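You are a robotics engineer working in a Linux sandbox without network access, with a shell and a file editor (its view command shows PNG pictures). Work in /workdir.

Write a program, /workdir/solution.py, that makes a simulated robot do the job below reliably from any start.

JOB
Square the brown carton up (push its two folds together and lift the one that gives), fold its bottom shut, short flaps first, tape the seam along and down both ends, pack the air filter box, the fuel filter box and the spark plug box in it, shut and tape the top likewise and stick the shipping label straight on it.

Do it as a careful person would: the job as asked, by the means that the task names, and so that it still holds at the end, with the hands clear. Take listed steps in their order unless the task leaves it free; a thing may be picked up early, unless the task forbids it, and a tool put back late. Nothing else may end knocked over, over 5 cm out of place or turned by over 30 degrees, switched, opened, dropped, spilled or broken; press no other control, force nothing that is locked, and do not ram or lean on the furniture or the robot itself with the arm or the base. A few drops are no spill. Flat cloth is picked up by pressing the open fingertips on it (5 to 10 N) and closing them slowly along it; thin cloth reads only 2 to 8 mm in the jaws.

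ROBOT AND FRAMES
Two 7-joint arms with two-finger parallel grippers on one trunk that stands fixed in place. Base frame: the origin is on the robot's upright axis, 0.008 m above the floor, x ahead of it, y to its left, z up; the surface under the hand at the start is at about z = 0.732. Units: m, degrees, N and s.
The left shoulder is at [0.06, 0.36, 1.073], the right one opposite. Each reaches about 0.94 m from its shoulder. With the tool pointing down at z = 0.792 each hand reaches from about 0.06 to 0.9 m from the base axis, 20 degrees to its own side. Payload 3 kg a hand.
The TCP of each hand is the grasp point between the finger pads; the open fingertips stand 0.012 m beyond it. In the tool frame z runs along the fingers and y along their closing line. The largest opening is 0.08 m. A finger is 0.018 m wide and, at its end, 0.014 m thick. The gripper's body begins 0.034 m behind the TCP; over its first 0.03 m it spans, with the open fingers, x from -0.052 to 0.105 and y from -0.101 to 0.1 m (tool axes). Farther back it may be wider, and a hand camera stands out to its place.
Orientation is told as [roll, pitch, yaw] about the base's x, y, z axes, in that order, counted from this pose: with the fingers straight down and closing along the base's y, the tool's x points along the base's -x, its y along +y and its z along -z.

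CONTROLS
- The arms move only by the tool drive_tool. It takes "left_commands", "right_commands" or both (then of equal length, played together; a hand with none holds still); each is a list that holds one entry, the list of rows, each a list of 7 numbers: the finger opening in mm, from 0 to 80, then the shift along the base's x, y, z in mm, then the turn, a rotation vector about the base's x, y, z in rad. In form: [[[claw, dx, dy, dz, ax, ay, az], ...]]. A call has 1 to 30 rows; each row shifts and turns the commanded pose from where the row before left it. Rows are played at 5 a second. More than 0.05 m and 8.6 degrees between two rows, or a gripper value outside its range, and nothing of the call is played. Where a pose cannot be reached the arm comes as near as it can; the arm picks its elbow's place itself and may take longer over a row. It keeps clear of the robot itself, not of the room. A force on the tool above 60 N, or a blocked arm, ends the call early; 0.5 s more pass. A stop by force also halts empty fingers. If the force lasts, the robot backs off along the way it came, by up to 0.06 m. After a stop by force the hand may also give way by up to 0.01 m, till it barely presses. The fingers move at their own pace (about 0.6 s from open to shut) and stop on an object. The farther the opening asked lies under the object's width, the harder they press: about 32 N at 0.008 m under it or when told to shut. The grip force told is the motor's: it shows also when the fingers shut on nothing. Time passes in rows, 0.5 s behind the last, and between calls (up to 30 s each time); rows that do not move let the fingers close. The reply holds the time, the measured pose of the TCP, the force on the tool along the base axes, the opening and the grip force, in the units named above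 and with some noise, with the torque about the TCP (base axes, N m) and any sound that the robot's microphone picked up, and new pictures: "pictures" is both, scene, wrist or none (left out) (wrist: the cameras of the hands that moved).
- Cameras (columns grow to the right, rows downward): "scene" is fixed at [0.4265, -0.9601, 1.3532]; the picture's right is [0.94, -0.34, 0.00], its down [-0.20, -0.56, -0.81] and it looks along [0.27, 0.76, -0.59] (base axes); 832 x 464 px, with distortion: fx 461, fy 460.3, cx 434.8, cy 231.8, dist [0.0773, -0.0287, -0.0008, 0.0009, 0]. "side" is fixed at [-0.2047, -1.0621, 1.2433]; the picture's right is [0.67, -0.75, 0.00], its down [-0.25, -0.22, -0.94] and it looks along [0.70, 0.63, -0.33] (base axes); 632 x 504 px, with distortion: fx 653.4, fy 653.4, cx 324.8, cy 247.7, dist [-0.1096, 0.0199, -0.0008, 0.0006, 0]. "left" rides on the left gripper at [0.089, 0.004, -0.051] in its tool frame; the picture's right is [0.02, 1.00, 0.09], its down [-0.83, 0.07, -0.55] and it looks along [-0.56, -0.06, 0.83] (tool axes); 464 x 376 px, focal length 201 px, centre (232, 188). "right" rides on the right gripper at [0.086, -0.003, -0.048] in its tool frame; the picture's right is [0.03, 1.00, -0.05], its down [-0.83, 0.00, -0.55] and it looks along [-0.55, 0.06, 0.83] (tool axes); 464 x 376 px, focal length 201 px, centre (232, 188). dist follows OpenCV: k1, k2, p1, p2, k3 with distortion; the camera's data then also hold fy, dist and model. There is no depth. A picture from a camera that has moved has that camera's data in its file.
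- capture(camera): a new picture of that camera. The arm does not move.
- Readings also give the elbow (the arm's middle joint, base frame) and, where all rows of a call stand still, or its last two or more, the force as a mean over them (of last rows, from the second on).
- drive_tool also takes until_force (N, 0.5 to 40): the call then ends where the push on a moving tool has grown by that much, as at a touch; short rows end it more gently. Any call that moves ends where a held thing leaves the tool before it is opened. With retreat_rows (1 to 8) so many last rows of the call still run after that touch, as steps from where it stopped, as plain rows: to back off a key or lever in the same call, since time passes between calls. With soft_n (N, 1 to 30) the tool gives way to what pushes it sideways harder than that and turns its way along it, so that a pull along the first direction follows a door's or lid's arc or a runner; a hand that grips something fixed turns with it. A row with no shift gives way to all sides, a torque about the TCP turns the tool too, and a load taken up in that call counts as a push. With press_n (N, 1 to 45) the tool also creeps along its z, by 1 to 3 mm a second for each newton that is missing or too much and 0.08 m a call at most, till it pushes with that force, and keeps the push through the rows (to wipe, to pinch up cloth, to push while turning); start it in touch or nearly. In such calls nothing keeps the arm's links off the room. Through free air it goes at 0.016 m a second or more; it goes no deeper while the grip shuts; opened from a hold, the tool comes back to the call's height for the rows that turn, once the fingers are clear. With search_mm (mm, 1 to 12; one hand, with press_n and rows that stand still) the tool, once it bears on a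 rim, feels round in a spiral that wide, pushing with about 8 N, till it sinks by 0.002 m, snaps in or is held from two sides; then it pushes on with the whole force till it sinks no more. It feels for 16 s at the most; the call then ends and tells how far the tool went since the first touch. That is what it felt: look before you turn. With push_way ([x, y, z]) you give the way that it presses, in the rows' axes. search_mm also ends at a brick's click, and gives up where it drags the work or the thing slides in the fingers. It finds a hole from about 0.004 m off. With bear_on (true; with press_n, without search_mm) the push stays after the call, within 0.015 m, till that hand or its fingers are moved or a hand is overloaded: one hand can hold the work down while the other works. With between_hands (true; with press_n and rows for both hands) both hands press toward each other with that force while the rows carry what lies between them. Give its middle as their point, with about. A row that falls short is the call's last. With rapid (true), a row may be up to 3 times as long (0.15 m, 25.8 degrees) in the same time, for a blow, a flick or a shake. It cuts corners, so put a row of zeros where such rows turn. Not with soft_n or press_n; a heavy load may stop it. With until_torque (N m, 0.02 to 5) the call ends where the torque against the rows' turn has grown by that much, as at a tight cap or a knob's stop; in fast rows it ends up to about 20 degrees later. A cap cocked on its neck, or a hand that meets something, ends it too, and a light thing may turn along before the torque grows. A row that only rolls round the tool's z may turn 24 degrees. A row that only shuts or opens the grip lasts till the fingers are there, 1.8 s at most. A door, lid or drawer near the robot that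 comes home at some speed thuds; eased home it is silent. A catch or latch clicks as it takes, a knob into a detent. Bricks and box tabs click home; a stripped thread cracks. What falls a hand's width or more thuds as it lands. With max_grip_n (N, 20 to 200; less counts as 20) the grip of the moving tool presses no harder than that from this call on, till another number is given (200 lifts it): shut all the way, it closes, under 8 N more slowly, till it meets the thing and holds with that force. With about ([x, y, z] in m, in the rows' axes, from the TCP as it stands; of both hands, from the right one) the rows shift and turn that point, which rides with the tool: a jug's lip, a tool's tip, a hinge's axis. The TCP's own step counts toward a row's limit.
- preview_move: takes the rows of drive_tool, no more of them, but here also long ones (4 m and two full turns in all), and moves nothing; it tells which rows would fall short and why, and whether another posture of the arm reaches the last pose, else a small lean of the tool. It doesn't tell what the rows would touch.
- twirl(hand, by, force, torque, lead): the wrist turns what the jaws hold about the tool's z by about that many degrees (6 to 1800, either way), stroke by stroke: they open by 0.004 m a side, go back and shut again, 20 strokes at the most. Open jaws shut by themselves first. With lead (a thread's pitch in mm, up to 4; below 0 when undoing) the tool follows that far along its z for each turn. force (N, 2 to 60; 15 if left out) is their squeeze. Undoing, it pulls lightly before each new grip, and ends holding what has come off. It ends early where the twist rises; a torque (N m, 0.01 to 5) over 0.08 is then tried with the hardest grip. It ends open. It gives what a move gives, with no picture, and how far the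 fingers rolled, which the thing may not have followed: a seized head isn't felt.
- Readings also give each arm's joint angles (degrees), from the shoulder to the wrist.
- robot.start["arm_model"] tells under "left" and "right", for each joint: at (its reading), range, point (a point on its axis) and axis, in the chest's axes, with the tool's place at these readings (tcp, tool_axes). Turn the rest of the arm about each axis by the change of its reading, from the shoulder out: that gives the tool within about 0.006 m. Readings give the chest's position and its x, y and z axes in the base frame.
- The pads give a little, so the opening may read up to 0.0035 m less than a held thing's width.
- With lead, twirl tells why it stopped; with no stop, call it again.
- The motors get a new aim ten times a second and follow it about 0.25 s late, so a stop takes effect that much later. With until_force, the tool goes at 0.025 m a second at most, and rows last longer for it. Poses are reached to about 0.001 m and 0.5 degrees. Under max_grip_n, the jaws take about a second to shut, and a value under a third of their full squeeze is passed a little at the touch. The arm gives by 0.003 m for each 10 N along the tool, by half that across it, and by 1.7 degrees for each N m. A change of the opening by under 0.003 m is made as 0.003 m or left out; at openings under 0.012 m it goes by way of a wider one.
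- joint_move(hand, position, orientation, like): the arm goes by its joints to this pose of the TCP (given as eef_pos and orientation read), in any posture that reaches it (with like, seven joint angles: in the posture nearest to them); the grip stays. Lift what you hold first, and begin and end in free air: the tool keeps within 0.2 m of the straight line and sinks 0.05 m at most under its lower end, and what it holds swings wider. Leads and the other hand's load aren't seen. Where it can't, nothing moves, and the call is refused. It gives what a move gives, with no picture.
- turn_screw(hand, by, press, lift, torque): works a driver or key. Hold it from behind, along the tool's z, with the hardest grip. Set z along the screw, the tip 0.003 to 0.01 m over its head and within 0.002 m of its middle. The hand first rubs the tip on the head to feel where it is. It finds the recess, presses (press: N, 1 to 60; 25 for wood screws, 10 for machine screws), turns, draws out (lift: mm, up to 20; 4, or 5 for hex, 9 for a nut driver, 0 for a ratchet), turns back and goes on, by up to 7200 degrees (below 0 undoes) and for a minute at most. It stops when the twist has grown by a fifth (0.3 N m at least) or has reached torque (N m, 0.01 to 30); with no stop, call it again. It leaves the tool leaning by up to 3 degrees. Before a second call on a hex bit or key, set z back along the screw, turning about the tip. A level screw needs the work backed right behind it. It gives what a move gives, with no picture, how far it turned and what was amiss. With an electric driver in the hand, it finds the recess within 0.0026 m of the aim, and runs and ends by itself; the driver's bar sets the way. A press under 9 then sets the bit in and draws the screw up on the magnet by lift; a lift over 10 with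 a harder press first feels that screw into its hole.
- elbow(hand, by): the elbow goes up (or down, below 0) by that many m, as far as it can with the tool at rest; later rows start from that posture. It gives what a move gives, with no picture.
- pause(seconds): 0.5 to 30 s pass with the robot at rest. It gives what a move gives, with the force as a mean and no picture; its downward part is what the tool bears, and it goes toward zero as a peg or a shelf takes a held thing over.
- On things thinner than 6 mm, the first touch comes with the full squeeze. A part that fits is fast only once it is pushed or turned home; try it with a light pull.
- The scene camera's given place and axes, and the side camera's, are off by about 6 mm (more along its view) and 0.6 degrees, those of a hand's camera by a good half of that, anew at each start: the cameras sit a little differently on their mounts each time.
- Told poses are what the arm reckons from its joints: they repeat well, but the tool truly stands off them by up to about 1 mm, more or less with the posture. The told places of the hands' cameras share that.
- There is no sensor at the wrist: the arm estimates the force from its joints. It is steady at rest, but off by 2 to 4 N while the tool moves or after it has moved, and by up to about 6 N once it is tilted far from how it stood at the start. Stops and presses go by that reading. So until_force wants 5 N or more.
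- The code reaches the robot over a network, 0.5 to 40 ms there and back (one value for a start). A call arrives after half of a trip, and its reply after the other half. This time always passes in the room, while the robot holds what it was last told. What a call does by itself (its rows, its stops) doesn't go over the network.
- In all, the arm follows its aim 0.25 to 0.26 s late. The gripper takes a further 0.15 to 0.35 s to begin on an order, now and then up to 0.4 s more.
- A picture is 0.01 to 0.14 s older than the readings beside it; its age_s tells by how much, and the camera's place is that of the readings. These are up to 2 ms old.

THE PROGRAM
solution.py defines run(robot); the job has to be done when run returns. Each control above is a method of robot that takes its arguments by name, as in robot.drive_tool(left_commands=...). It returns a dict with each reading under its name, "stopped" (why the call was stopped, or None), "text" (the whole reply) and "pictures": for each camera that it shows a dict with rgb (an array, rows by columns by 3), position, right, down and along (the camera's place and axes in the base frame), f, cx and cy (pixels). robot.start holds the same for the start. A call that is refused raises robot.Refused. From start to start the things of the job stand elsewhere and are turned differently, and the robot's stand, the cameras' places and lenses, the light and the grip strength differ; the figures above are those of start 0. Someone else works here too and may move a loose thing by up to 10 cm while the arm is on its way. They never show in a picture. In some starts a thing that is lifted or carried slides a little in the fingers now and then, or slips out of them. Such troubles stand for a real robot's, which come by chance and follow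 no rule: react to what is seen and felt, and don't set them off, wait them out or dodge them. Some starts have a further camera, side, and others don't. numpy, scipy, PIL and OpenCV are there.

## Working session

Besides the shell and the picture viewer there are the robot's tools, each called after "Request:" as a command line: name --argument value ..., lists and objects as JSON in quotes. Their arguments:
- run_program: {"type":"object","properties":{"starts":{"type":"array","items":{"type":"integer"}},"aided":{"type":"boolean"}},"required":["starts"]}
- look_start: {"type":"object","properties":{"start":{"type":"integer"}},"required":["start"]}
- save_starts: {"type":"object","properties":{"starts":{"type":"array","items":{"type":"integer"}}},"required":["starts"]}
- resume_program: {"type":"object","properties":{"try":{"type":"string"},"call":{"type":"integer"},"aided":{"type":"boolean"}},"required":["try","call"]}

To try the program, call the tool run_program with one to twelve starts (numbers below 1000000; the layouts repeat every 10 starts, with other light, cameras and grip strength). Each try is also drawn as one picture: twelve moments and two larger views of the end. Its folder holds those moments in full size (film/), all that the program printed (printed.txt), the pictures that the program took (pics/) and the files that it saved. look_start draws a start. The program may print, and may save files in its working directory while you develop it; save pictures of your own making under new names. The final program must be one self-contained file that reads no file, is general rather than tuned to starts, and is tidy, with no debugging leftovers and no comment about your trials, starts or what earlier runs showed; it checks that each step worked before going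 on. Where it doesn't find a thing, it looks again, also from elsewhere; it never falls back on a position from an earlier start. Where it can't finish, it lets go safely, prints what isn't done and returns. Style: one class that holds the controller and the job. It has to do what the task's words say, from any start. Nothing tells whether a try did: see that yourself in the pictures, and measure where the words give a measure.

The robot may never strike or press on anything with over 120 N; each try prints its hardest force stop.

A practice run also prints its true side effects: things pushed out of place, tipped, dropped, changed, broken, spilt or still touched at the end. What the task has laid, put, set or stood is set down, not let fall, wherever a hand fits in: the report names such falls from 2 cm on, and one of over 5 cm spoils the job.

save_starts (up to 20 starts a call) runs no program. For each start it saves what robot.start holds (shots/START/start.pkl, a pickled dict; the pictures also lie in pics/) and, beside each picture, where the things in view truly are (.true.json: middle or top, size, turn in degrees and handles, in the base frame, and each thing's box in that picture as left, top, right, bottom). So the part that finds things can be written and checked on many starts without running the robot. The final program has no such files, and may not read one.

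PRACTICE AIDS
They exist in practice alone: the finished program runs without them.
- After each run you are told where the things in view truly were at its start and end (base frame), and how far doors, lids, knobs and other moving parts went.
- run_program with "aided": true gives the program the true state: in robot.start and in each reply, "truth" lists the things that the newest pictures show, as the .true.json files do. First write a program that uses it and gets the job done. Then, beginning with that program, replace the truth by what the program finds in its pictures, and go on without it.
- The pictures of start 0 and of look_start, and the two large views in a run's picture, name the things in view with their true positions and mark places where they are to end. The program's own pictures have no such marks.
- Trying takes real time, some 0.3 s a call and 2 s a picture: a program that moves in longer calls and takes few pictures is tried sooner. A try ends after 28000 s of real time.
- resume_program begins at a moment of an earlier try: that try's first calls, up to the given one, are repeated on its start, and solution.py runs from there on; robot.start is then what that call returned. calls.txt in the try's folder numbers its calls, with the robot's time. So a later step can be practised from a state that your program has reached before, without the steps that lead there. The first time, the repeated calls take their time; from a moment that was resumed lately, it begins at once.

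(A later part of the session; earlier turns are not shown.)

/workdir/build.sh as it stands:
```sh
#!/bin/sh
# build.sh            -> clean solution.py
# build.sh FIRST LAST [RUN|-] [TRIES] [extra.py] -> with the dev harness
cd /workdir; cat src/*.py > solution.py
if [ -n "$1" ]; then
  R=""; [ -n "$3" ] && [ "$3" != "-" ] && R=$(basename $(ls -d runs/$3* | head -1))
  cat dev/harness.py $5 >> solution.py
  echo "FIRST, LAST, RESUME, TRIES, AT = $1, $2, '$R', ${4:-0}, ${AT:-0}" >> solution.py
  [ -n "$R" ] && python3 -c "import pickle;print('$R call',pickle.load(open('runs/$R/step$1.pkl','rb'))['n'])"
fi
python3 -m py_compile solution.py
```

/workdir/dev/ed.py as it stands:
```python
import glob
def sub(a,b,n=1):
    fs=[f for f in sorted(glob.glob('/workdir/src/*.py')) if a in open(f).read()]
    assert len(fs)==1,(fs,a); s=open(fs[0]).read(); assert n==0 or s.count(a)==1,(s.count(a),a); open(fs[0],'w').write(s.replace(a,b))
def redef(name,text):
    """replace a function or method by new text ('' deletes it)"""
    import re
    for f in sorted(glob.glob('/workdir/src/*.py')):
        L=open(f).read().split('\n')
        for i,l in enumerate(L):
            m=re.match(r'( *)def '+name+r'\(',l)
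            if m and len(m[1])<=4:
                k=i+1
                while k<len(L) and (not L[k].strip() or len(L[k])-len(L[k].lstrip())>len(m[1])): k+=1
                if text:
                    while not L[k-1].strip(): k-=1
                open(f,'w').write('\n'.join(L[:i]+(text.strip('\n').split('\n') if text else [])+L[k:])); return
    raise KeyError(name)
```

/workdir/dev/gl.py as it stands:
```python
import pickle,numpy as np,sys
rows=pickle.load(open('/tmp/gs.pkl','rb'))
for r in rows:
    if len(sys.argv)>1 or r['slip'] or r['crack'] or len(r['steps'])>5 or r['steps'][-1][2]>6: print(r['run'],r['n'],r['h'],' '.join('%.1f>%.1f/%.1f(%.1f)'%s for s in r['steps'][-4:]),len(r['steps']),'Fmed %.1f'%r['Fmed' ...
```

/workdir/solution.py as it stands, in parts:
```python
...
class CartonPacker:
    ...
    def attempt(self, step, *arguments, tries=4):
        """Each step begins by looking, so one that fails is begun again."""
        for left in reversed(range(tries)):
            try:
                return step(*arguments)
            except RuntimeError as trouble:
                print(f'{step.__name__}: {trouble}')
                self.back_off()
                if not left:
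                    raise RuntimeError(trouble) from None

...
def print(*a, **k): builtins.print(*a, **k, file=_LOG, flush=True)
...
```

```bash
cd /workdir; ./sm.sh 154 | grep -v "elbow\|END\|left the tool" | cut -c1-160; python3 dev/gs.py 154 && python3 dev/gl.py | cut -c1-170; grep -h "label v" runs/154_*/log.txt | cut -c1-110; cp -r src dev/src_154; sed -n '1,/def spread_long/p' src/h_job.py
```

```text
== runs/154_start180 
== runs/154_start181 
== runs/154_start182 
17:fetch_gun: it slipped out of the fingers
== runs/154_start183 
14:pack: the fingers met something over the fuel filter box
== runs/154_start184 
== runs/154_start185 
22:tidy_up: it slipped out of the fingers
== runs/154_start186 
== runs/154_start187 
== runs/154_start188 
== runs/154_start189 
57
154_start183 501 l 48.2>42.6/0.2(1.7) 48.4>42.0/2.1(1.7) 47.9>42.3/0.9(1.7) 48.2>41.7/2.8(2.5) 7 Fmed 2.8  
154_start184 412 l 59.8>53.6/1.1(1.8) 59.8>53.6/0.8(1.7) 59.4>53.3/2.5(1.7) 60.5>53.3/2.6(1.7) 7 Fmed 3.2  
  [654] label v[654] [1.0] [ 0.632 -0.122 -5.988] [] true at [-0.6  1.2 -0.5] yaw -0.0
  [648] label v[648] [1.0] [ 0.679  0.09  -7.239] [] true at [-0.8  1.4 -0.9] yaw 0.2
  [625] label v[625] [1.0] [  0.68   -0.001 -11.513] [] true at [ 0.3  0.7 -0.7] yaw 0.5
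  [651] label v[651] [0.9] [  0.679  -0.065 -12.881] [] true at [-0.8  0.7  0. ] yaw -0.1
  [597] label v[597] [1.0] [ 0.656  0.014 -9.502] [] true at [ 0.4  0.9 -0.9] yaw -0.5
  [641] label v[641] [0.9] [  0.691   0.012 -15.795] [] true at [-1.3 -0.5  0. ] yaw -0.2
  [585] label v[585] [1.0] [  0.663  -0.052 -11.491] [] true at [0.2 0.1 0. ] yaw 0.5
  [649] label v[649] [1.0] [ 0.664  0.02  -9.809] [] true at [-0.2 -0.8 -0.3] yaw -0.2
  [647] label v[647] [1.0] [  0.628  -0.152 -12.833] [] true at [ 0.  -0.6 -1.5] yaw -0.2
  [629] label v[629] [1.0] [ 0.662 -0.027 -8.742] [] true at [ 0.3  0.2 -1.2] yaw -0.3

    # ------------------------------------------------------------ the job

    def survey(self):
        """Finds the things, and feels at a free spot how high the table is."""
        self.find_all(self.balance_colours(self.overview()))
        spot = next(self.free_places(np.array([0.6, -0.1, self.table]), 0.045))
        hand = 'left' if spot[1] > 0 else 'right'
        probes = [(hand, (TIP * Z, turn(Z, yaw) @ TOOL_DOWN, 15), 0) for yaw in range(-90, 90, 30)]
        probe = probes[self.grip_costs(probes, (spot, np.eye(3)), self.obstacles()).argmin()][1]
        self.travel(hand, [shifted(probe, spot + 0.09 * Z)])
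        level = self.touch(hand, -0.13 * Z)[2] - TIP
        felt = self.arm_now(hand) + [0, 0, self.table - level, 0]
        self.nudge(hand, 0.09 * Z)
        self.find_all(self.overview())
        if clearance(felt, self.obstacles()) < 0.002:
            raise RuntimeError('something has been moved to where the table was felt')
        self.table = level
        self.calibrate_cameras()
        self.find_all(self.overview())

    def clear_work_area(self):
        for name in sorted(('gun', *GOODS), key=lambda name: self.handiness(name, self.frames[name])):
            if self.awkwardness(name, self.frames[name]) > 0.8:
                self.attempt(self.clear_away, name)

    def make_room(self):
        self.choose_places()
        self.clear_work_area()

    def slide_carton(self):
        """Draws or pushes the flat carton to where both arms reach its folds."""
        work = squaring_work()
        presses = [(hand, pressing(x * X + 3 * CARD * Z, 90, lean, 80), abs(x - WIDTH / 2) * 5 + lean / 100)
                   for hand in HANDS for x in (0.035, WIDTH / 2, 0.115) for lean in (0, 20)]
        for _ in range(7):
            now, goal, force = self.frames['carton'], self.squaring_place, 8
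            if apart(now, goal) < (0.03 if self.burden(now, *work)[0] < self.burden(goal, *work)[0] + 0.4 else 0.015):
                return
            if 'carton' in self.clinging:
                way, goal = self.next_push(goal)
                presses, force = box_pushes(FLAT_CARTON, way, 80), 0
                if self.grip_costs(presses, now, self.obstacles('carton')).min() > 1.5:
                    self.swept = np.vstack([self.swept, np.r_[within(now, presses[0][1])[0], 0.08]])
                    self.clear_work_area()
            if not self.drag('carton', goal, presses, force):
                self.make_room()

    def square_up(self):
        self.find('carton')
        if self.forms['carton'][0] < 6 and apart(self.frames['carton'], self.squaring_place) > 0.03:
            self.make_room()
            self.slide_carton()
        angle = self.forms['carton'][0]
        paths = placed(self.frames['carton'], raising_paths(min(angle, 89)))
        outward = {hand: -SIDE[hand] * self.frames['carton'][1] @ X for hand in HANDS}
        self.travel_both({hand: [shifted(path[0], 0.008 * outward[hand] + 0.06 * Z)] + path for hand, path in paths.items()})
        self.move({hand: [shifted(path[0], 0.008 * outward[hand] + 0.008 * Z)] for hand, path in paths.items()})
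        for hand in HANDS if angle < 6 else ['left']:
            lowest = min((self.aimed[hand][1] @ [x, 0, TIP])[2] for x in (-TIP_HALF, TIP_HALF))
            error = self.touch(hand, -0.025 * Z)[2] + lowest - self.table
            paths[hand] = [shifted(point, error * Z) for point in paths[hand]]
            self.nudge(hand, 0.005 * Z)
        self.move({hand: path[:3] for hand, path in paths.items()}, step=0.003, hold=1)
        self.move({hand: path[2:] for hand, path in paths.items()}, step=0.014, hold=1)
        self.move({'left': [shifted(paths['left'][-1], out * outward['left'] + up * Z) for out, up in ((0.015, 0.015), (0.06, 0.16), (0.2, 0.24))]})
        beyond = [at_lifted_fold(a, 0, 0.006 * sin(a)) for a in (*range(95, 131, 5), 133)]
        self.move(placed(self.frames['carton'], {'right': beyond}), step=0.02)
        self.call('pause', seconds=30)
        self.move(placed(self.frames['carton'], {'right': [at_lifted_fold(a, 0, 0.004) for a in (*range(130, 94, -5), 92)]}), step=0.02, hold=1)
        self.nudge('right', 0.06 * Z, step=0.01)
        self.note('carton', self.frames['carton'], [88])
        self.find('carton')
        if abs(self.forms['carton'][0] - 90) > 7:
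            raise RuntimeError('the carton has not stayed square')

    def clamp_carton(self, axis, half, begin, rolls, height, goal, end):
        """Clamps the carton between the hands at a point, rolls them from one angle to another, and sets that point down in a goal frame."""
        frame = self.frames['carton']
        start = placed(frame, clamping_paths(axis, half, [(begin, rolls[0], gap) for gap in (0.03, 0.012, -0.008)]))
        turning = joined(*[placed(blend(frame, goal, share), clamping_paths(axis, half, [
            ((begin + (end - begin) * share) * LEVEL + height * Z, np.interp(share, (0, 1), rolls), -0.008)])) for share in np.linspace(0, 1, 21)])
        finish = placed(goal, clamping_paths(axis, half, [(end + 0.0005 * Z, rolls[1], gap) for gap in (-0.008, 0.012, 0.03)]))
        self.travel_both(joined(start, turning, finish))
        free = {hand: self.force(hand) for hand in HANDS}
        self.move(start, step=0.006, hold=2)
        if sum((free[hand] - self.force(hand)) @ frame[1] @ axis * SIDE[hand] for hand in HANDS) < 10:
            raise RuntimeError('the hands do not feel the carton between them')
        self.move(turning, step=0.014)
        self.move(finish, step=0.007)

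    def stand_on_flaps(self):
        """Stands the tube up with its bottom flaps on top."""
        if not self.middle:
            angle = self.forms['carton'][0]
            goal = within(self.work_place, (0 * X, turn(Z, -QUARTER_TURN)))
            self.clamp_carton(X, ON_END, WIDTH / 2 * cos(angle) * X + ON_SIDE * Z, (20, -70), 0.17, goal, ON_FLAPS * Z)
            self.middle = ON_FLAPS
            self.note('carton', goal, [angle, 0, 0, 0, 0])
        self.find('carton')

    def carry_carton(self, goal, angle):
        """Takes the carton by its long flaps to a place, and sets its walls to an angle on the way."""
        frame, (now, *flaps) = self.frames['carton'], self.forms['carton']
        skew = WIDTH / 2 * (cos(now) - cos(angle))

        def pinch(share, rise, opening):
            paths = pinching_paths(self.middle, flaps[::2], rise, opening)
            return placed(blend(frame, goal, share), {hand: [shifted(path[0], -SIDE[hand] * skew * share * X)] for hand, path in paths.items()})

        carrying = joined(*[pinch(share, 0.003, 0) for share in np.linspace(0, 1, 20)])
        self.travel_both(joined(pinch(0, 0.04, 40), carrying))
        if self.move(pinch(0, 0, 40), until_force=8):
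            raise RuntimeError('a finger came down on a flap')
        self.move(pinch(0, 0, 0), hold=2, max_grip_n=20)
        if min(map(self.gap, HANDS)) < 0.001:
            raise RuntimeError('the fingers missed a flap')
        self.move(carrying, hold=2)
        for rise, opening in ((0, 0), (0, 40), (0.04, 40)):
            self.move(pinch(1, rise, opening), hold=1)
        self.note('carton', goal, [angle, *flaps])
        self.find('carton')

    def shift_carton(self, goal):
        point = max(self.middle, 0.08) * Z
        self.clamp_carton(-Y, ON_SIDE, point, (0, 0), point[2] + 0.008, goal, point)
        self.note('carton', goal)
        self.find('carton')

    def bring_carton(self, goal):
        """Sees to it that the standing carton is at a place: by its long flaps while they are open, or else by its walls."""
        for _ in range(4):
            if apart(self.frames['carton'], goal) < 0.025:
                return
            if max(self.forms['carton'][1::2]) < 20:
                self.carry_carton(goal, self.forms['carton'][0])
            else:
                self.shift_carton(goal)

    def turn_lengthwise(self):
        """Turns the tube to its place and sets it just past square, where a squeeze on its ends doesn't fold it flat again."""
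        for _ in range(4):
            if apart(self.frames['carton'], self.work_place) > 0.012 or not 90.3 < self.forms['carton'][0] < 92.2:
                self.carry_carton(self.work_place, 91.7)

    def work_flaps(self, make_paths, *legs, dwell=0):
        """Takes both hands to the first stage of some work on two flaps and through its legs, resting before the last."""
        paths = [placed(self.frames['carton'], make_paths(self.middle, stages)) for stages in legs]
        self.travel_both(joined(*paths))
        for leg in paths[:-1]:
            if self.move(leg, until_force=24):
                raise RuntimeError('a flap does not give')
        self.call('pause', seconds=dwell)
        self.move(paths[-1], step=0.012, slack=0.03)

    def spread_long_flaps(self):
```

```bash
cd /workdir && python3 - <<'EOF'
exec(open('dev/ed.py').read())
sub('''            except RuntimeError as trouble:
                print(f'{step.__name__}: {trouble}')''','''            except Exception as trouble:
                print(f'{step.__name__}: {trouble}')''')
EOF
./build.sh && grep -n "open(\|pickle\|truth\|import " solution.py; grep -n "#" solution.py | cut -c1-150
```

```text
2:import contextlib
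3:import itertools
5:import cv2
6:import numpy as np
7:from scipy import ndimage, optimize
8:from scipy.spatial.transform import Rotation
15:IMPOSSIBLE = 6  # the cost from which a planned grip isn't tried
17:# The robot. Spheres are (x, y, z, radius) in the frame of the right tool or forearm; the left ones mirror them.
31:# The carton: inside length and width, flap depth, card thickness, and creases from the middle.
39:# The tape gun as it lies: from the table under the handle's middle, x toward the head and z up.
43:# The ways it can lie, by its handle's height, slope and roll: flat, on its edge, upside down and on its roll.
52:PACKING_LEAN, PACKING_OFFSET = 27, 0.015  # so leaning, and so far off the middle, a hand fits into the carton
56:# ---------------------------------------------------------------- geometry
57:# A pose is (position, axes), a waypoint (position, axes, opening in mm), a box (middle, axes, half sizes).
157:# ---------------------------------------------------------------- kinematics
251:# ---------------------------------------------------------------- hand poses
252:# They are told in the carton's frame: on the table under its middle, x along its length and z up.
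253:# While it lies crosswise x points to the robot's right; once it stands lengthwise, away from the robot.
461:# ---------------------------------------------------------------- shapes, as lists of boxes
523:# ---------------------------------------------------------------- the room that work takes
524:# Each is told by its outermost poses, the spheres round what is moved, and the box that the table has to bear.
570:# ---------------------------------------------------------------- pictures
571:# A view is a picture with its camera's pose, its tones (warmth, greenness, lightness) and the mask of
572:# what the robot doesn't hide. Maps lie on the table's plane.
805:    # ------------------------------------------------------------ readings
833:    # ------------------------------------------------------------ motion
977:    # ------------------------------------------------------------ seeing
1252:    # ------------------------------------------------------------ planning
1417:    # ------------------------------------------------------------ handling
1618:    # ------------------------------------------------------------ the job
```

Request:
run_program --starts '[210,211,212,213,214,215,216,217,218,219]'

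```text
start 210: the program ran to its end; ended at 1508 s after 719 calls; force stops 0; side effects: none; picture: runs/155_start210/film.png
truly, at the start (base frame, m): brown carton middle [0.66, -0.335, 0.734], turned -97.0 degrees; air filter box middle [0.63, -0.12, 0.751], turned -107.0 degrees; brown carton inside top [0.615, -0.33, 0.81], turned -97.0 degrees; fuel filter box middle [0.738, -0.162, 0.751], turned 170.0 degrees; spark plug box middle [0.693, 0.0, 0.745], turned 77.0 degrees; shipping label middle [0.796, -0.023, 0.807], turned -119.0 degrees; label feeder middle [0.819, -0.035, 0.769], turned -119.0 degrees; brown carton front bottom flap middle [0.571, -0.324, 0.734], turned to 0.0 degrees (shut 90.0, open 0.0); brown carton back bottom flap middle [0.553, -0.473, 0.743], turned to 0.0 degrees (shut 90.0, open 0.0); brown carton left bottom flap middle [0.58, -0.29, 0.74], turned to 0.0 degrees (shut 90.0, open 0.0); brown carton right bottom flap middle [0.552, -0.508, 0.736], turned to -0.0 degrees (shut 90.0, open 0.0); brown carton back wall middle [0.641, -0.484, 0.743], turned to 178.0 degrees (shut 90.0, open 0.0); brown carton left wall middle [0.664, -0.301, 0.74], turned to 2.0 degrees (shut 90.0, open 0.0); brown carton right wall middle [0.636, -0.519, 0.736], turned to 2.0 degrees (shut 90.0, open 0.0); brown carton left top flap middle [0.748, -0.311, 0.74], turned to 0.0 degrees (shut 90.0, open 0.0); brown carton front top flap middle [0.748, -0.347, 0.734], turned to 0.0 degrees (shut 90.0, open 0.0)
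truly, at the end (base frame, m): brown carton middle [0.63, -0.226, 0.784], turned 174.0 degrees; air filter box middle [0.64, -0.166, 0.754], turned 85.0 degrees; brown carton inside top [0.637, -0.15, 0.74], turned 174.0 degrees; fuel filter box middle [0.641, -0.167, 0.792], turned 85.0 degrees; spark plug box middle [0.582, -0.161, 0.752], turned -95.0 degrees; shipping label middle [0.637, -0.124, 0.837], turned -96.0 degrees; brown carton front top flap middle [0.633, -0.188, 0.835], turned to 90.3 degrees (shut 90.0, open 0.0); brown carton right top flap middle [0.562, -0.142, 0.831], turned to 90.9 degrees (shut 90.0, open 0.0); brown carton right wall middle [0.524, -0.138, 0.784], turned to 88.8 degrees (shut 90.0, open 0.0); brown carton back top flap middle [0.638, -0.111, 0.835], turned to 90.4 degrees (shut 90.0, open 0.0); brown carton left top flap middle [0.709, -0.157, 0.83], turned to 91.8 degrees (shut 90.0, open 0.0); brown carton front bottom flap middle [0.633, -0.188, 0.734], turned to 90.0 degrees (shut 90.0, open 0.0); brown carton right bottom flap middle [0.562, -0.142, 0.737], turned to 89.7 degrees (shut 90.0, open 0.0)
truly, parts that move: brown carton front bottom flap turns from 90 (shut) to 0 (open) degrees: 0 at the start, -87.8 to 90.4 on the way, 90 at the end; brown carton back bottom flap turns from 90 (shut) to 0 (open) degrees: 0 at the start, -86.9 to 90.4 on the way, 90 at the end; brown carton left bottom flap turns from 90 (shut) to 0 (open) degrees: 0 at the start, 0 to 149.6 on the way, 89.7 at the end; brown carton right bottom flap turns from 90 (shut) to 0 (open) degrees: -0 at the start, -0 to 151.9 on the way, 89.7 at the end; brown carton back wall turns from 90 (shut) to 0 (open) degrees: 178 at the start, 45 to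 178 on the way, 91.2 at the end; brown carton left wall turns from 90 (shut) to 0 (open) degrees: 2 at the start, 2 to 135 on the way, 88.8 at the end; brown carton right wall turns from 90 (shut) to 0 (open) degrees: 2 at the start, 2 to 135 on the way, 88.8 at the end; brown carton left top flap turns from 90 (shut) to 0 (open) degrees: 0 at the start, -1.5 to 151.1 on the way, 91.8 at the end
survey: something has been moved to where the table was felt
The carton is packed, taped and labelled.

start 211: the program ran to its end; ended at 1405 s after 662 calls; force stops 0; side effects: none; picture: runs/155_start211/film.png
truly, at the start (base frame, m): brown carton middle [0.755, -0.373, 0.745], turned -107.0 degrees; air filter box middle [0.618, -0.2, 0.762], turned 130.0 degrees; brown carton inside top [0.712, -0.359, 0.822], turned -107.0 degrees; fuel filter box middle [0.798, -0.079, 0.762], turned -23.0 degrees; spark plug box middle [0.736, -0.163, 0.757], turned -96.0 degrees; shipping label middle [0.918, -0.122, 0.819], turned -97.0 degrees; brown carton back bottom flap middle [0.626, -0.489, 0.754], turned to 0.0 degrees (shut 90.0, open 0.0); brown carton right bottom flap middle [0.619, -0.524, 0.748], turned to -0.0 degrees (shut 90.0, open 0.0); brown carton front bottom flap middle [0.67, -0.346, 0.745], turned to 0.0 degrees (shut 90.0, open 0.0); brown carton left bottom flap middle [0.684, -0.314, 0.752], turned to 0.0 degrees (shut 90.0, open 0.0); brown carton back wall middle [0.71, -0.516, 0.754], turned to 178.0 degrees (shut 90.0, open 0.0); brown carton right wall middle [0.7, -0.55, 0.748], turned to 2.0 degrees (shut 90.0, open 0.0); brown carton left wall middle [0.766, -0.339, 0.752], turned to 2.0 degrees (shut 90.0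, open 0.0); brown carton back top flap middle [0.795, -0.542, 0.754], turned to 0.0 degrees (shut 90.0, open 0.0); brown carton right top flap middle [0.781, -0.575, 0.748], turned to -0.0 degrees (shut 90.0, open 0.0); red tape gun middle [0.675, -0.723, 0.773], turned 14.0 degrees
truly, at the end (base frame, m): brown carton middle [0.672, -0.012, 0.796], turned 171.0 degrees; air filter box middle [0.684, 0.047, 0.766], turned 81.0 degrees; brown carton inside top [0.683, 0.064, 0.751], turned 171.0 degrees; fuel filter box middle [0.686, 0.049, 0.803], turned -99.0 degrees; spark plug box middle [0.631, 0.087, 0.764], turned 79.0 degrees; shipping label middle [0.684, 0.089, 0.848], turned -100.0 degrees; brown carton right top flap middle [0.609, 0.076, 0.84], turned to 94.8 degrees (shut 90.0, open 0.0); brown carton right wall middle [0.571, 0.081, 0.796], turned to 88.2 degrees (shut 90.0, open 0.0); brown carton back top flap middle [0.685, 0.103, 0.846], turned to 90.3 degrees (shut 90.0, open 0.0); brown carton back wall middle [0.691, 0.14, 0.796], turned to 91.8 degrees (shut 90.0, open 0.0)
truly, parts that move: brown carton back bottom flap turns from 90 (shut) to 0 (open) degrees: 0 at the start, -87.8 to 90.4 on the way, 90 at the end; brown carton right bottom flap turns from 90 (shut) to 0 (open) degrees: -0 at the start, -0 to 149.6 on the way, 89.7 at the end; brown carton front bottom flap turns from 90 (shut) to 0 (open) degrees: 0 at the start, -88.4 to 90.4 on the way, 90 at the end; brown carton left bottom flap turns from 90 (shut) to 0 (open) degrees: 0 at the start, 0 to 153 on the way, 90 at the end; brown carton back wall turns from 90 (shut) to 0 (open) degrees: 178 at the start, 45 to 178 on the way, 91.8 at the end; brown carton right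 wall turns from 90 (shut) to 0 (open) degrees: 2 at the start, 2 to 135 on the way, 88.2 at the end; brown carton left wall turns from 90 (shut) to 0 (open) degrees: 2 at the start, 2 to 135 on the way, 88.2 at the end; brown carton back top flap turns from 90 (shut) to 0 (open) degrees: 0 at the start, -87.2 to 90.4 on the way, 90.3 at the end
The carton is packed, taped and labelled.

start 212: the program ran to its end; ended at 1615 s after 749 calls; force stops 0; side effects: none; picture: runs/155_start212/film.png
truly, at the start (base frame, m): brown carton middle [0.738, -0.039, 0.744], turned -107.0 degrees; air filter box middle [0.62, 0.221, 0.761], turned 145.0 degrees; brown carton inside top [0.695, -0.026, 0.821], turned -107.0 degrees; fuel filter box middle [0.765, 0.164, 0.761], turned 137.0 degrees; spark plug box middle [0.752, 0.316, 0.756], turned 100.0 degrees; shipping label middle [0.933, 0.18, 0.817], turned -78.0 degrees; brown carton back bottom flap middle [0.609, -0.156, 0.753], turned to 0.0 degrees (shut 90.0, open 0.0); brown carton right bottom flap middle [0.603, -0.191, 0.747], turned to -0.0 degrees (shut 90.0, open 0.0); brown carton back wall middle [0.694, -0.182, 0.753], turned to 178.0 degrees (shut 90.0, open 0.0); brown carton right wall middle [0.684, -0.216, 0.747], turned to 2.0 degrees (shut 90.0, open 0.0); brown carton front bottom flap middle [0.653, -0.013, 0.744], turned to 0.0 degrees (shut 90.0, open 0.0); brown carton left bottom flap middle [0.667, 0.02, 0.751], turned to 0.0 degrees (shut 90.0, open 0.0); brown carton back top flap middle [0.779, -0.208, 0.753], turned to 0.0 degrees (shut 90.0, open 0.0); brown carton right top flap middle [0.765, -0.24, 0.747], turned to -0.0 degrees (shut 90.0, open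 0.0); brown carton left wall middle [0.748, -0.005, 0.751], turned to 2.0 degrees (shut 90.0, open 0.0); brown carton front top flap middle [0.823, -0.064, 0.744], turned to 0.0 degrees (shut 90.0, open 0.0)
truly, at the end (base frame, m): brown carton middle [0.666, -0.098, 0.795], turned 166.0 degrees; air filter box middle [0.685, -0.038, 0.765], turned -103.0 degrees; brown carton inside top [0.684, -0.023, 0.75], turned 166.0 degrees; fuel filter box middle [0.686, -0.04, 0.803], turned 77.0 degrees; spark plug box middle [0.626, -0.025, 0.763], turned -102.0 degrees; shipping label middle [0.685, -0.001, 0.847], turned -104.0 degrees
truly, parts that move: brown carton back bottom flap turns from 90 (shut) to 0 (open) degrees: 0 at the start, -86.6 to 90.4 on the way, 90 at the end; brown carton right bottom flap turns from 90 (shut) to 0 (open) degrees: -0 at the start, -0 to 148.3 on the way, 89.7 at the end; brown carton back wall turns from 90 (shut) to 0 (open) degrees: 178 at the start, 45 to 178 on the way, 91.7 at the end; brown carton right wall turns from 90 (shut) to 0 (open) degrees: 2 at the start, 2 to 135 on the way, 88.3 at the end; brown carton front bottom flap turns from 90 (shut) to 0 (open) degrees: 0 at the start, -87.1 to 90.4 on the way, 90 at the end; brown carton left bottom flap turns from 90 (shut) to 0 (open) degrees: 0 at the start, 0 to 153.8 on the way, 90.5 at the end; brown carton back top flap turns from 90 (shut) to 0 (open) degrees: 0 at the start, -87.1 to 90.4 on the way, 90.4 at the end; brown carton right top flap turns from 90 (shut) to 0 (open) degrees: -0 at the start, -0 to 151.9 on the way, 92.1 at the end
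fetch_gun: it slipped out of the fingers
fetch_gun: the carton has been moved
The carton is packed, taped and labelled.

start 213: the program ran to its end; ended at 1326 s after 606 calls; force stops 0; side effects: none; picture: runs/155_start213/film.png
truly, at the start (base frame, m): brown carton middle [0.74, 0.001, 0.749], turned -104.0 degrees; air filter box middle [0.659, 0.205, 0.767], turned -112.0 degrees; brown carton inside top [0.696, 0.012, 0.825], turned -104.0 degrees; fuel filter box middle [0.793, 0.19, 0.767], turned 109.0 degrees; spark plug box middle [0.747, 0.299, 0.761], turned 175.0 degrees; shipping label middle [0.91, 0.198, 0.822], turned -93.0 degrees; brown carton back bottom flap middle [0.618, -0.124, 0.758], turned to 0.0 degrees (shut 90.0, open 0.0); brown carton right bottom flap middle [0.613, -0.159, 0.751], turned to -0.0 degrees (shut 90.0, open 0.0); brown carton back wall middle [0.704, -0.145, 0.758], turned to 178.0 degrees (shut 90.0, open 0.0); brown carton front bottom flap middle [0.653, 0.022, 0.749], turned to 0.0 degrees (shut 90.0, open 0.0); brown carton right wall middle [0.696, -0.179, 0.751], turned to 2.0 degrees (shut 90.0, open 0.0); brown carton left bottom flap middle [0.665, 0.055, 0.755], turned to 0.0 degrees (shut 90.0, open 0.0); brown carton left wall middle [0.748, 0.035, 0.755], turned to 2.0 degrees (shut 90.0, open 0.0); brown carton back top flap middle [0.79, -0.166, 0.758], turned to 0.0 degrees (shut 90.0, open 0.0); brown carton right top flap middle [0.778, -0.199, 0.751], turned to -0.0 degrees (shut 90.0, open 0.0); brown carton front top flap middle [0.826, -0.02, 0.749], turned to 0.0 degrees (shut 90.0, open 0.0)
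truly, at the end (base frame, m): brown carton middle [0.659, -0.161, 0.799], turned 166.0 degrees; air filter box middle [0.679, -0.1, 0.771], turned 76.0 degrees; brown carton inside top [0.677, -0.086, 0.755], turned 166.0 degrees; fuel filter box middle [0.679, -0.103, 0.811], turned 76.0 degrees; spark plug box middle [0.623, -0.09, 0.768], turned 76.0 degrees; shipping label middle [0.678, -0.06, 0.852], turned -104.0 degrees; brown carton front top flap middle [0.668, -0.124, 0.85], turned to 90.3 degrees (shut 90.0, open 0.0); brown carton right top flap middle [0.604, -0.068, 0.844], turned to 93.3 degrees (shut 90.0, open 0.0)
truly, parts that move: brown carton back bottom flap turns from 90 (shut) to 0 (open) degrees: 0 at the start, -87.6 to 90.5 on the way, 90 at the end; brown carton right bottom flap turns from 90 (shut) to 0 (open) degrees: -0 at the start, -0 to 148.8 on the way, 89.7 at the end; brown carton back wall turns from 90 (shut) to 0 (open) degrees: 178 at the start, 45 to 178 on the way, 90.9 at the end; brown carton front bottom flap turns from 90 (shut) to 0 (open) degrees: 0 at the start, -88 to 90.5 on the way, 90 at the end; brown carton right wall turns from 90 (shut) to 0 (open) degrees: 2 at the start, 2 to 135 on the way, 89.1 at the end; brown carton left bottom flap turns from 90 (shut) to 0 (open) degrees: 0 at the start, 0 to 154.4 on the way, 90.9 at the end; brown carton left wall turns from 90 (shut) to 0 (open) degrees: 2 at the start, 2 to 135 on the way, 89.1 at the end; brown carton back top flap turns from 90 (shut) to 0 (open) degrees: 0 at the start, -86.9 to 90.4 on the way, 90.4 at the end
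The carton is packed, taped and labelled.

start 214: the program ran to its end; ended at 1312 s after 608 calls; force stops 0; side effects: none; picture: runs/155_start214/film.png
truly, at the start (base frame, m): brown carton middle [0.715, -0.127, 0.746], turned -93.0 degrees; air filter box middle [0.621, 0.074, 0.764], turned 13.0 degrees; brown carton inside top [0.671, -0.124, 0.823], turned -93.0 degrees; fuel filter box middle [0.771, 0.091, 0.764], turned -116.0 degrees; spark plug box middle [0.753, 0.312, 0.758], turned -92.0 degrees; shipping label middle [0.873, 0.174, 0.82], turned -87.0 degrees; brown carton front bottom flap middle [0.627, -0.122, 0.746], turned to 0.0 degrees (shut 90.0, open 0.0); brown carton back bottom flap middle [0.619, -0.272, 0.755], turned to 0.0 degrees (shut 90.0, open 0.0); brown carton left bottom flap middle [0.633, -0.087, 0.753], turned to 0.0 degrees (shut 90.0, open 0.0); brown carton back wall middle [0.707, -0.277, 0.755], turned to 178.0 degrees (shut 90.0, open 0.0); brown carton left wall middle [0.717, -0.092, 0.753], turned to 2.0 degrees (shut 90.0, open 0.0); brown carton right bottom flap middle [0.621, -0.307, 0.749], turned to -0.0 degrees (shut 90.0, open 0.0); brown carton right wall middle [0.705, -0.312, 0.749], turned to 2.0 degrees (shut 90.0, open 0.0); brown carton front top flap middle [0.804, -0.132, 0.746], turned to 0.0 degrees (shut 90.0, open 0.0); brown carton left top flap middle [0.802, -0.096, 0.753], turned to 0.0 degrees (shut 90.0, open 0.0); brown carton back top flap middle [0.796, -0.281, 0.755], turned to 0.0 degrees (shut 90.0, open 0.0)
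truly, at the end (base frame, m): brown carton middle [0.653, -0.089, 0.797], turned 172.0 degrees; air filter box middle [0.666, -0.031, 0.768], turned 82.0 degrees; brown carton inside top [0.664, -0.013, 0.752], turned 172.0 degrees; fuel filter box middle [0.667, -0.028, 0.807], turned 82.0 degrees; spark plug box middle [0.603, -0.02, 0.765], turned 80.0 degrees; shipping label middle [0.662, 0.011, 0.849], turned -98.0 degrees
truly, parts that move: brown carton front bottom flap turns from 90 (shut) to 0 (open) degrees: 0 at the start, -88.6 to 90.5 on the way, 90 at the end; brown carton back bottom flap turns from 90 (shut) to 0 (open) degrees: 0 at the start, -88.1 to 90.4 on the way, 90 at the end; brown carton left bottom flap turns from 90 (shut) to 0 (open) degrees: 0 at the start, 0 to 154.7 on the way, 91.1 at the end; brown carton back wall turns from 90 (shut) to 0 (open) degrees: 178 at the start, 45.6 to 178 on the way, 91.5 at the end; brown carton left wall turns from 90 (shut) to 0 (open) degrees: 2 at the start, 2 to 134.4 on the way, 88.5 at the end; brown carton right bottom flap turns from 90 (shut) to 0 (open) degrees: -0 at the start, -0 to 148.1 on the way, 89.7 at the end; brown carton right wall turns from 90 (shut) to 0 (open) degrees: 2 at the start, 2 to 134.4 on the way, 88.5 at the end; brown carton front top flap turns from 90 (shut) to 0 (open) degrees: 0 at the start, -87.7 to 90.3 on the way, 90.3 at the end
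pack: the fingers met something over the spark plug box
The carton is packed, taped and labelled.

start 215: the program ran to its end; ended at 1418 s after 664 calls; force stops 0; side effects: none; picture: runs/155_start215/film.png
truly, at the start (base frame, m): brown carton middle [0.7, -0.16, 0.742], turned -59.0 degrees; air filter box middle [0.595, 0.088, 0.761], turned 113.0 degrees; brown carton inside top [0.662, -0.183, 0.818], turned -59.0 degrees; fuel filter box middle [0.834, 0.032, 0.761], turned 166.0 degrees; spark plug box middle [0.685, 0.201, 0.755], turned -113.0 degrees; shipping label middle [0.905, 0.225, 0.815], turned -95.0 degrees; brown carton left bottom flap middle [0.609, -0.174, 0.748], turned to 0.0 degrees (shut 90.0, open 0.0); brown carton front bottom flap middle [0.624, -0.206, 0.742], turned to 0.0 degrees (shut 90.0, open 0.0); brown carton back bottom flap middle [0.701, -0.335, 0.751], turned to 0.0 degrees (shut 90.0, open 0.0); brown carton left wall middle [0.682, -0.13, 0.748], turned to 2.0 degrees (shut 90.0, open 0.0); brown carton right bottom flap middle [0.723, -0.363, 0.744], turned to -0.0 degrees (shut 90.0, open 0.0); brown carton back wall middle [0.777, -0.289, 0.751], turned to 178.0 degrees (shut 90.0, open 0.0); brown carton right wall middle [0.796, -0.319, 0.744], turned to 2.0 degrees (shut 90.0, open 0.0); brown carton left top flap middle [0.755, -0.087, 0.748], turned to 0.0 degrees (shut 90.0, open 0.0); brown carton front top flap middle [0.776, -0.115, 0.742], turned to 0.0 degrees (shut 90.0, open 0.0); brown carton back top flap middle [0.854, -0.243, 0.751], turned to 0.0 degrees (shut 90.0, open 0.0)
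truly, at the end (base frame, m): brown carton middle [0.661, -0.088, 0.792], turned 165.0 degrees; air filter box middle [0.681, -0.025, 0.766], turned -104.0 degrees; brown carton inside top [0.682, -0.014, 0.748], turned 165.0 degrees; fuel filter box middle [0.68, -0.029, 0.809], turned 75.0 degrees; spark plug box middle [0.617, -0.012, 0.762], turned 78.0 degrees; shipping label middle [0.685, 0.012, 0.845], turned -105.0 degrees
truly, parts that move: brown carton left bottom flap turns from 90 (shut) to 0 (open) degrees: 0 at the start, 0 to 152.4 on the way, 89.7 at the end; brown carton front bottom flap turns from 90 (shut) to 0 (open) degrees: 0 at the start, -88.7 to 90.4 on the way, 90 at the end; brown carton back bottom flap turns from 90 (shut) to 0 (open) degrees: 0 at the start, -87.5 to 90.3 on the way, 90 at the end; brown carton left wall turns from 90 (shut) to 0 (open) degrees: 2 at the start, 2 to 135 on the way, 87.6 at the end; brown carton right bottom flap turns from 90 (shut) to 0 (open) degrees: -0 at the start, -0 to 149.1 on the way, 89.7 at the end; brown carton back wall turns from 90 (shut) to 0 (open) degrees: 178 at the start, 45 to 178 on the way, 92.4 at the end; brown carton right wall turns from 90 (shut) to 0 (open) degrees: 2 at the start, 2 to 135 on the way, 87.6 at the end; brown carton left top flap turns from 90 (shut) to 0 (open) degrees: 0 at the start, -2 to 149.1 on the way, 90.5 at the end
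The carton is packed, taped and labelled.

start 216: the program ran to its end; ended at 1362 s after 621 calls; force stops 0; side effects: none; picture: runs/155_start216/film.png
truly, at the start (base frame, m): brown carton middle [0.703, -0.138, 0.747], turned -86.0 degrees; air filter box middle [0.68, 0.252, 0.765], turned 167.0 degrees; brown carton inside top [0.658, -0.141, 0.824], turned -86.0 degrees; fuel filter box middle [0.796, 0.106, 0.765], turned 158.0 degrees; spark plug box middle [0.667, 0.14, 0.759], turned 64.0 degrees; shipping label middle [0.857, 0.215, 0.821], turned -112.0 degrees; brown carton left bottom flap middle [0.616, -0.109, 0.754], turned to 0.0 degrees (shut 90.0, open 0.0); brown carton front bottom flap middle [0.614, -0.144, 0.747], turned to 0.0 degrees (shut 90.0, open 0.0); brown carton back bottom flap middle [0.625, -0.294, 0.756], turned to 0.0 degrees (shut 90.0, open 0.0); label feeder middle [0.881, 0.205, 0.783], turned -112.0 degrees; brown carton left wall middle [0.7, -0.103, 0.754], turned to 2.0 degrees (shut 90.0, open 0.0); brown carton right bottom flap middle [0.632, -0.328, 0.75], turned to -0.0 degrees (shut 90.0, open 0.0); brown carton back wall middle [0.714, -0.287, 0.756], turned to 178.0 degrees (shut 90.0, open 0.0); brown carton right wall middle [0.716, -0.322, 0.75], turned to 2.0 degrees (shut 90.0, open 0.0); brown carton left top flap middle [0.785, -0.096, 0.754], turned to 0.0 degrees (shut 90.0, open 0.0); brown carton front top flap middle [0.791, -0.131, 0.747], turned to 0.0 degrees (shut 90.0, open 0.0)
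truly, at the end (base frame, m): brown carton middle [0.649, -0.151, 0.798], turned 168.0 degrees; air filter box middle [0.666, -0.093, 0.769], turned 79.0 degrees; brown carton inside top [0.664, -0.076, 0.753], turned 168.0 degrees; fuel filter box middle [0.666, -0.092, 0.808], turned -101.0 degrees; spark plug box middle [0.604, -0.08, 0.766], turned 78.0 degrees; shipping label middle [0.666, -0.052, 0.85], turned -101.0 degrees; brown carton front top flap middle [0.657, -0.114, 0.848], turned to 90.3 degrees (shut 90.0, open 0.0); brown carton right top flap middle [0.59, -0.06, 0.842], turned to 94.8 degrees (shut 90.0, open 0.0)
truly, parts that move: brown carton left bottom flap turns from 90 (shut) to 0 (open) degrees: 0 at the start, 0 to 156 on the way, 91.9 at the end; brown carton front bottom flap turns from 90 (shut) to 0 (open) degrees: 0 at the start, -88 to 90.5 on the way, 90 at the end; brown carton back bottom flap turns from 90 (shut) to 0 (open) degrees: 0 at the start, -88.3 to 90.4 on the way, 90 at the end; brown carton left wall turns from 90 (shut) to 0 (open) degrees: 2 at the start, 2 to 135 on the way, 88.3 at the end; brown carton right bottom flap turns from 90 (shut) to 0 (open) degrees: -0 at the start, -0 to 147.2 on the way, 89.7 at the end; brown carton back wall turns from 90 (shut) to 0 (open) degrees: 178 at the start, 45 to 178 on the way, 91.7 at the end; brown carton right wall turns from 90 (shut) to 0 (open) degrees: 2 at the start, 2 to 135 on the way, 88.3 at the end; brown carton left top flap turns from 90 (shut) to 0 (open) degrees: 0 at the start, -2 to 144.7 on the way, 91.1 at the end
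The carton is packed, taped and labelled.

start 217: the program ran to its end; ended at 1390 s after 680 calls; force stops 0; side effects: none; picture: runs/155_start217/film.png
truly, at the start (base frame, m): brown carton middle [0.726, -0.034, 0.739], turned -82.0 degrees; air filter box middle [0.591, 0.195, 0.759], turned 64.0 degrees; brown carton inside top [0.682, -0.041, 0.816], turned -82.0 degrees; fuel filter box middle [0.64, 0.332, 0.759], turned 108.0 degrees; spark plug box middle [0.894, 0.14, 0.752], turned 132.0 degrees; shipping label middle [0.85, 0.282, 0.812], turned -80.0 degrees; brown carton front bottom flap middle [0.638, -0.047, 0.739], turned to 0.0 degrees (shut 90.0, open 0.0); brown carton left bottom flap middle [0.637, -0.011, 0.746], turned to 0.0 degrees (shut 90.0, open 0.0); brown carton back bottom flap middle [0.659, -0.195, 0.748], turned to 0.0 degrees (shut 90.0, open 0.0); brown carton right bottom flap middle [0.668, -0.229, 0.742], turned to -0.0 degrees (shut 90.0, open 0.0); brown carton left wall middle [0.721, 0.001, 0.746], turned to 2.0 degrees (shut 90.0, open 0.0); brown carton back wall middle [0.747, -0.183, 0.748], turned to 178.0 degrees (shut 90.0, open 0.0); brown carton right wall middle [0.752, -0.217, 0.742], turned to 2.0 degrees (shut 90.0, open 0.0); brown carton left top flap middle [0.805, 0.013, 0.746], turned to 0.0 degrees (shut 90.0, open 0.0); brown carton front top flap middle [0.814, -0.021, 0.739], turned to 0.0 degrees (shut 90.0, open 0.0); brown carton back top flap middle [0.835, -0.17, 0.748], turned to 0.0 degrees (shut 90.0, open 0.0)
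truly, at the end (base frame, m): brown carton middle [0.647, -0.062, 0.79], turned 168.0 degrees; air filter box middle [0.664, 0.004, 0.762], turned -100.0 degrees; brown carton inside top [0.662, 0.013, 0.745], turned 168.0 degrees; fuel filter box middle [0.664, -0.001, 0.805], turned -102.0 degrees; spark plug box middle [0.597, 0.013, 0.759], turned 77.0 degrees; shipping label middle [0.663, 0.036, 0.842], turned -102.0 degrees
truly, parts that move: brown carton front bottom flap turns from 90 (shut) to 0 (open) degrees: 0 at the start, -87.3 to 90.4 on the way, 90 at the end; brown carton left bottom flap turns from 90 (shut) to 0 (open) degrees: 0 at the start, 0 to 152.1 on the way, 89.7 at the end; brown carton back bottom flap turns from 90 (shut) to 0 (open) degrees: 0 at the start, -88.1 to 90.4 on the way, 90 at the end; brown carton right bottom flap turns from 90 (shut) to 0 (open) degrees: -0 at the start, -0 to 152 on the way, 89.7 at the end; brown carton left wall turns from 90 (shut) to 0 (open) degrees: 2 at the start, 2 to 135 on the way, 88.3 at the end; brown carton back wall turns from 90 (shut) to 0 (open) degrees: 178 at the start, 45 to 178 on the way, 91.7 at the end; brown carton right wall turns from 90 (shut) to 0 (open) degrees: 2 at the start, 2 to 135 on the way, 88.3 at the end; brown carton left top flap turns from 90 (shut) to 0 (open) degrees: 0 at the start, -1.5 to 153.6 on the way, 93.4 at the end
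The carton is packed, taped and labelled.

start 218: the program ran to its end; ended at 1397 s after 652 calls; force stops 0; side effects: none; picture: runs/155_start218/film.png
truly, at the start (base frame, m): brown carton middle [0.662, -0.298, 0.745], turned -69.0 degrees; air filter box middle [0.61, 0.009, 0.763], turned 96.0 degrees; brown carton inside top [0.62, -0.315, 0.822], turned -69.0 degrees; fuel filter box middle [0.884, -0.201, 0.763], turned -73.0 degrees; spark plug box middle [0.716, -0.054, 0.757], turned -37.0 degrees; shipping label middle [0.905, -0.04, 0.819], turned -90.0 degrees; brown carton left bottom flap middle [0.57, -0.297, 0.752], turned to 0.0 degrees (shut 90.0, open 0.0); brown carton front bottom flap middle [0.579, -0.331, 0.745], turned to 0.0 degrees (shut 90.0, open 0.0); brown carton left wall middle [0.649, -0.266, 0.752], turned to 2.0 degrees (shut 90.0, open 0.0); brown carton back bottom flap middle [0.634, -0.47, 0.754], turned to 0.0 degrees (shut 90.0, open 0.0); brown carton left top flap middle [0.728, -0.234, 0.752], turned to 0.0 degrees (shut 90.0, open 0.0); brown carton right bottom flap middle [0.65, -0.501, 0.748], turned to -0.0 degrees (shut 90.0, open 0.0); brown carton front top flap middle [0.744, -0.266, 0.745], turned to 0.0 degrees (shut 90.0, open 0.0); brown carton back wall middle [0.716, -0.438, 0.754], turned to 178.0 degrees (shut 90.0, open 0.0); brown carton right wall middle [0.729, -0.471, 0.748], turned to 2.0 degrees (shut 90.0, open 0.0); brown carton back top flap middle [0.799, -0.405, 0.754], turned to 0.0 degrees (shut 90.0, open 0.0)
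truly, at the end (base frame, m): brown carton middle [0.607, -0.254, 0.796], turned 168.0 degrees; air filter box middle [0.623, -0.195, 0.766], turned -101.0 degrees; brown carton inside top [0.623, -0.179, 0.751], turned 168.0 degrees; fuel filter box middle [0.629, -0.167, 0.805], turned -102.0 degrees; spark plug box middle [0.564, -0.181, 0.764], turned -102.0 degrees; shipping label middle [0.624, -0.154, 0.848], turned -102.0 degrees; brown carton front top flap middle [0.615, -0.217, 0.846], turned to 90.3 degrees (shut 90.0, open 0.0); brown carton right top flap middle [0.548, -0.162, 0.84], turned to 94.5 degrees (shut 90.0, open 0.0); brown carton right wall middle [0.511, -0.155, 0.796], turned to 87.6 degrees (shut 90.0, open 0.0); brown carton back top flap middle [0.625, -0.14, 0.846], turned to 90.4 degrees (shut 90.0, open 0.0); brown carton left top flap middle [0.692, -0.196, 0.842], turned to 90.5 degrees (shut 90.0, open 0.0); brown carton front bottom flap middle [0.615, -0.217, 0.745], turned to 90.0 degrees (shut 90.0, open 0.0); brown carton right bottom flap middle [0.548, -0.162, 0.749], turned to 89.7 degrees (shut 90.0, open 0.0); red tape gun middle [0.669, -0.672, 0.772], turned 47.0 degrees; brown carton left wall middle [0.729, -0.202, 0.796], turned to 87.6 degrees (shut 90.0, open 0.0); brown carton left bottom flap middle [0.692, -0.196, 0.749], turned to 89.7 degrees (shut 90.0, open 0.0)
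truly, parts that move: brown carton left bottom flap turns from 90 (shut) to 0 (open) degrees: 0 at the start, 0 to 152.1 on the way, 89.7 at the end; brown carton front bottom flap turns from 90 (shut) to 0 (open) degrees: 0 at the start, -88.3 to 90.4 on the way, 90 at the end; brown carton left wall turns from 90 (shut) to 0 (open) degrees: 2 at the start, 2 to 135 on the way, 87.6 at the end; brown carton back bottom flap turns from 90 (shut) to 0 (open) degrees: 0 at the start, -86.6 to 90.4 on the way, 90 at the end; brown carton left top flap turns from 90 (shut) to 0 (open) degrees: 0 at the start, -1.5 to 146.4 on the way, 90.5 at the end; brown carton right bottom flap turns from 90 (shut) to 0 (open) degrees: -0 at the start, -0 to 150.3 on the way, 89.7 at the end; brown carton front top flap turns from 90 (shut) to 0 (open) degrees: 0 at the start, -86.9 to 90.4 on the way, 90.3 at the end; brown carton back wall turns from 90 (shut) to 0 (open) degrees: 178 at the start, 45 to 178 on the way, 92.4 at the end
The carton is packed, taped and labelled.

start 219: the program ran to its end; ended at 1401 s after 640 calls; force stops 0; side effects: none; picture: runs/155_start219/film.png
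truly, at the start (base frame, m): brown carton middle [0.72, -0.077, 0.74], turned -84.0 degrees; air filter box middle [0.787, 0.089, 0.76], turned 13.0 degrees; brown carton inside top [0.676, -0.082, 0.817], turned -84.0 degrees; fuel filter box middle [0.902, 0.119, 0.76], turned -57.0 degrees; spark plug box middle [0.595, 0.175, 0.753], turned 97.0 degrees; shipping label middle [0.841, 0.239, 0.813], turned -88.0 degrees; brown carton back bottom flap middle [0.647, -0.235, 0.749], turned to 0.0 degrees (shut 90.0, open 0.0); brown carton right bottom flap middle [0.655, -0.27, 0.743], turned to -0.0 degrees (shut 90.0, open 0.0); brown carton front bottom flap middle [0.632, -0.086, 0.74], turned to 0.0 degrees (shut 90.0, open 0.0); brown carton left bottom flap middle [0.632, -0.051, 0.746], turned to 0.0 degrees (shut 90.0, open 0.0); brown carton back wall middle [0.736, -0.226, 0.749], turned to 178.0 degrees (shut 90.0, open 0.0); brown carton right wall middle [0.739, -0.262, 0.743], turned to 2.0 degrees (shut 90.0, open 0.0); brown carton left wall middle [0.717, -0.042, 0.746], turned to 2.0 degrees (shut 90.0, open 0.0)
truly, at the end (base frame, m): brown carton middle [0.654, -0.123, 0.791], turned 171.0 degrees; air filter box middle [0.667, -0.058, 0.765], turned -99.0 degrees; brown carton inside top [0.666, -0.047, 0.746], turned 171.0 degrees; fuel filter box middle [0.667, -0.063, 0.808], turned -99.0 degrees; spark plug box middle [0.602, -0.055, 0.76], turned -94.0 degrees; shipping label middle [0.667, -0.024, 0.843], turned -99.0 degrees; brown carton front top flap middle [0.66, -0.085, 0.841], turned to 90.3 degrees (shut 90.0, open 0.0); red tape gun middle [0.783, -0.466, 0.767], turned 22.0 degrees
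truly, parts that move: brown carton back bottom flap turns from 90 (shut) to 0 (open) degrees: 0 at the start, -88 to 90.4 on the way, 90 at the end; brown carton right bottom flap turns from 90 (shut) to 0 (open) degrees: -0 at the start, -0 to 152.5 on the way, 89.7 at the end; brown carton front bottom flap turns from 90 (shut) to 0 (open) degrees: 0 at the start, -89.2 to 90.4 on the way, 90 at the end; brown carton left bottom flap turns from 90 (shut) to 0 (open) degrees: 0 at the start, 0 to 150.2 on the way, 89.7 at the end; brown carton back wall turns from 90 (shut) to 0 (open) degrees: 178 at the start, 45 to 178 on the way, 91.4 at the end; brown carton right wall turns from 90 (shut) to 0 (open) degrees: 2 at the start, 2 to 135 on the way, 88.6 at the end; brown carton left wall turns from 90 (shut) to 0 (open) degrees: 2 at the start, 2 to 135 on the way, 88.6 at the end; brown carton left top flap turns from 90 (shut) to 0 (open) degrees: 0 at the start, -1.5 to 150.2 on the way, 91.2 at the end
The carton is packed, taped and labelled.
```

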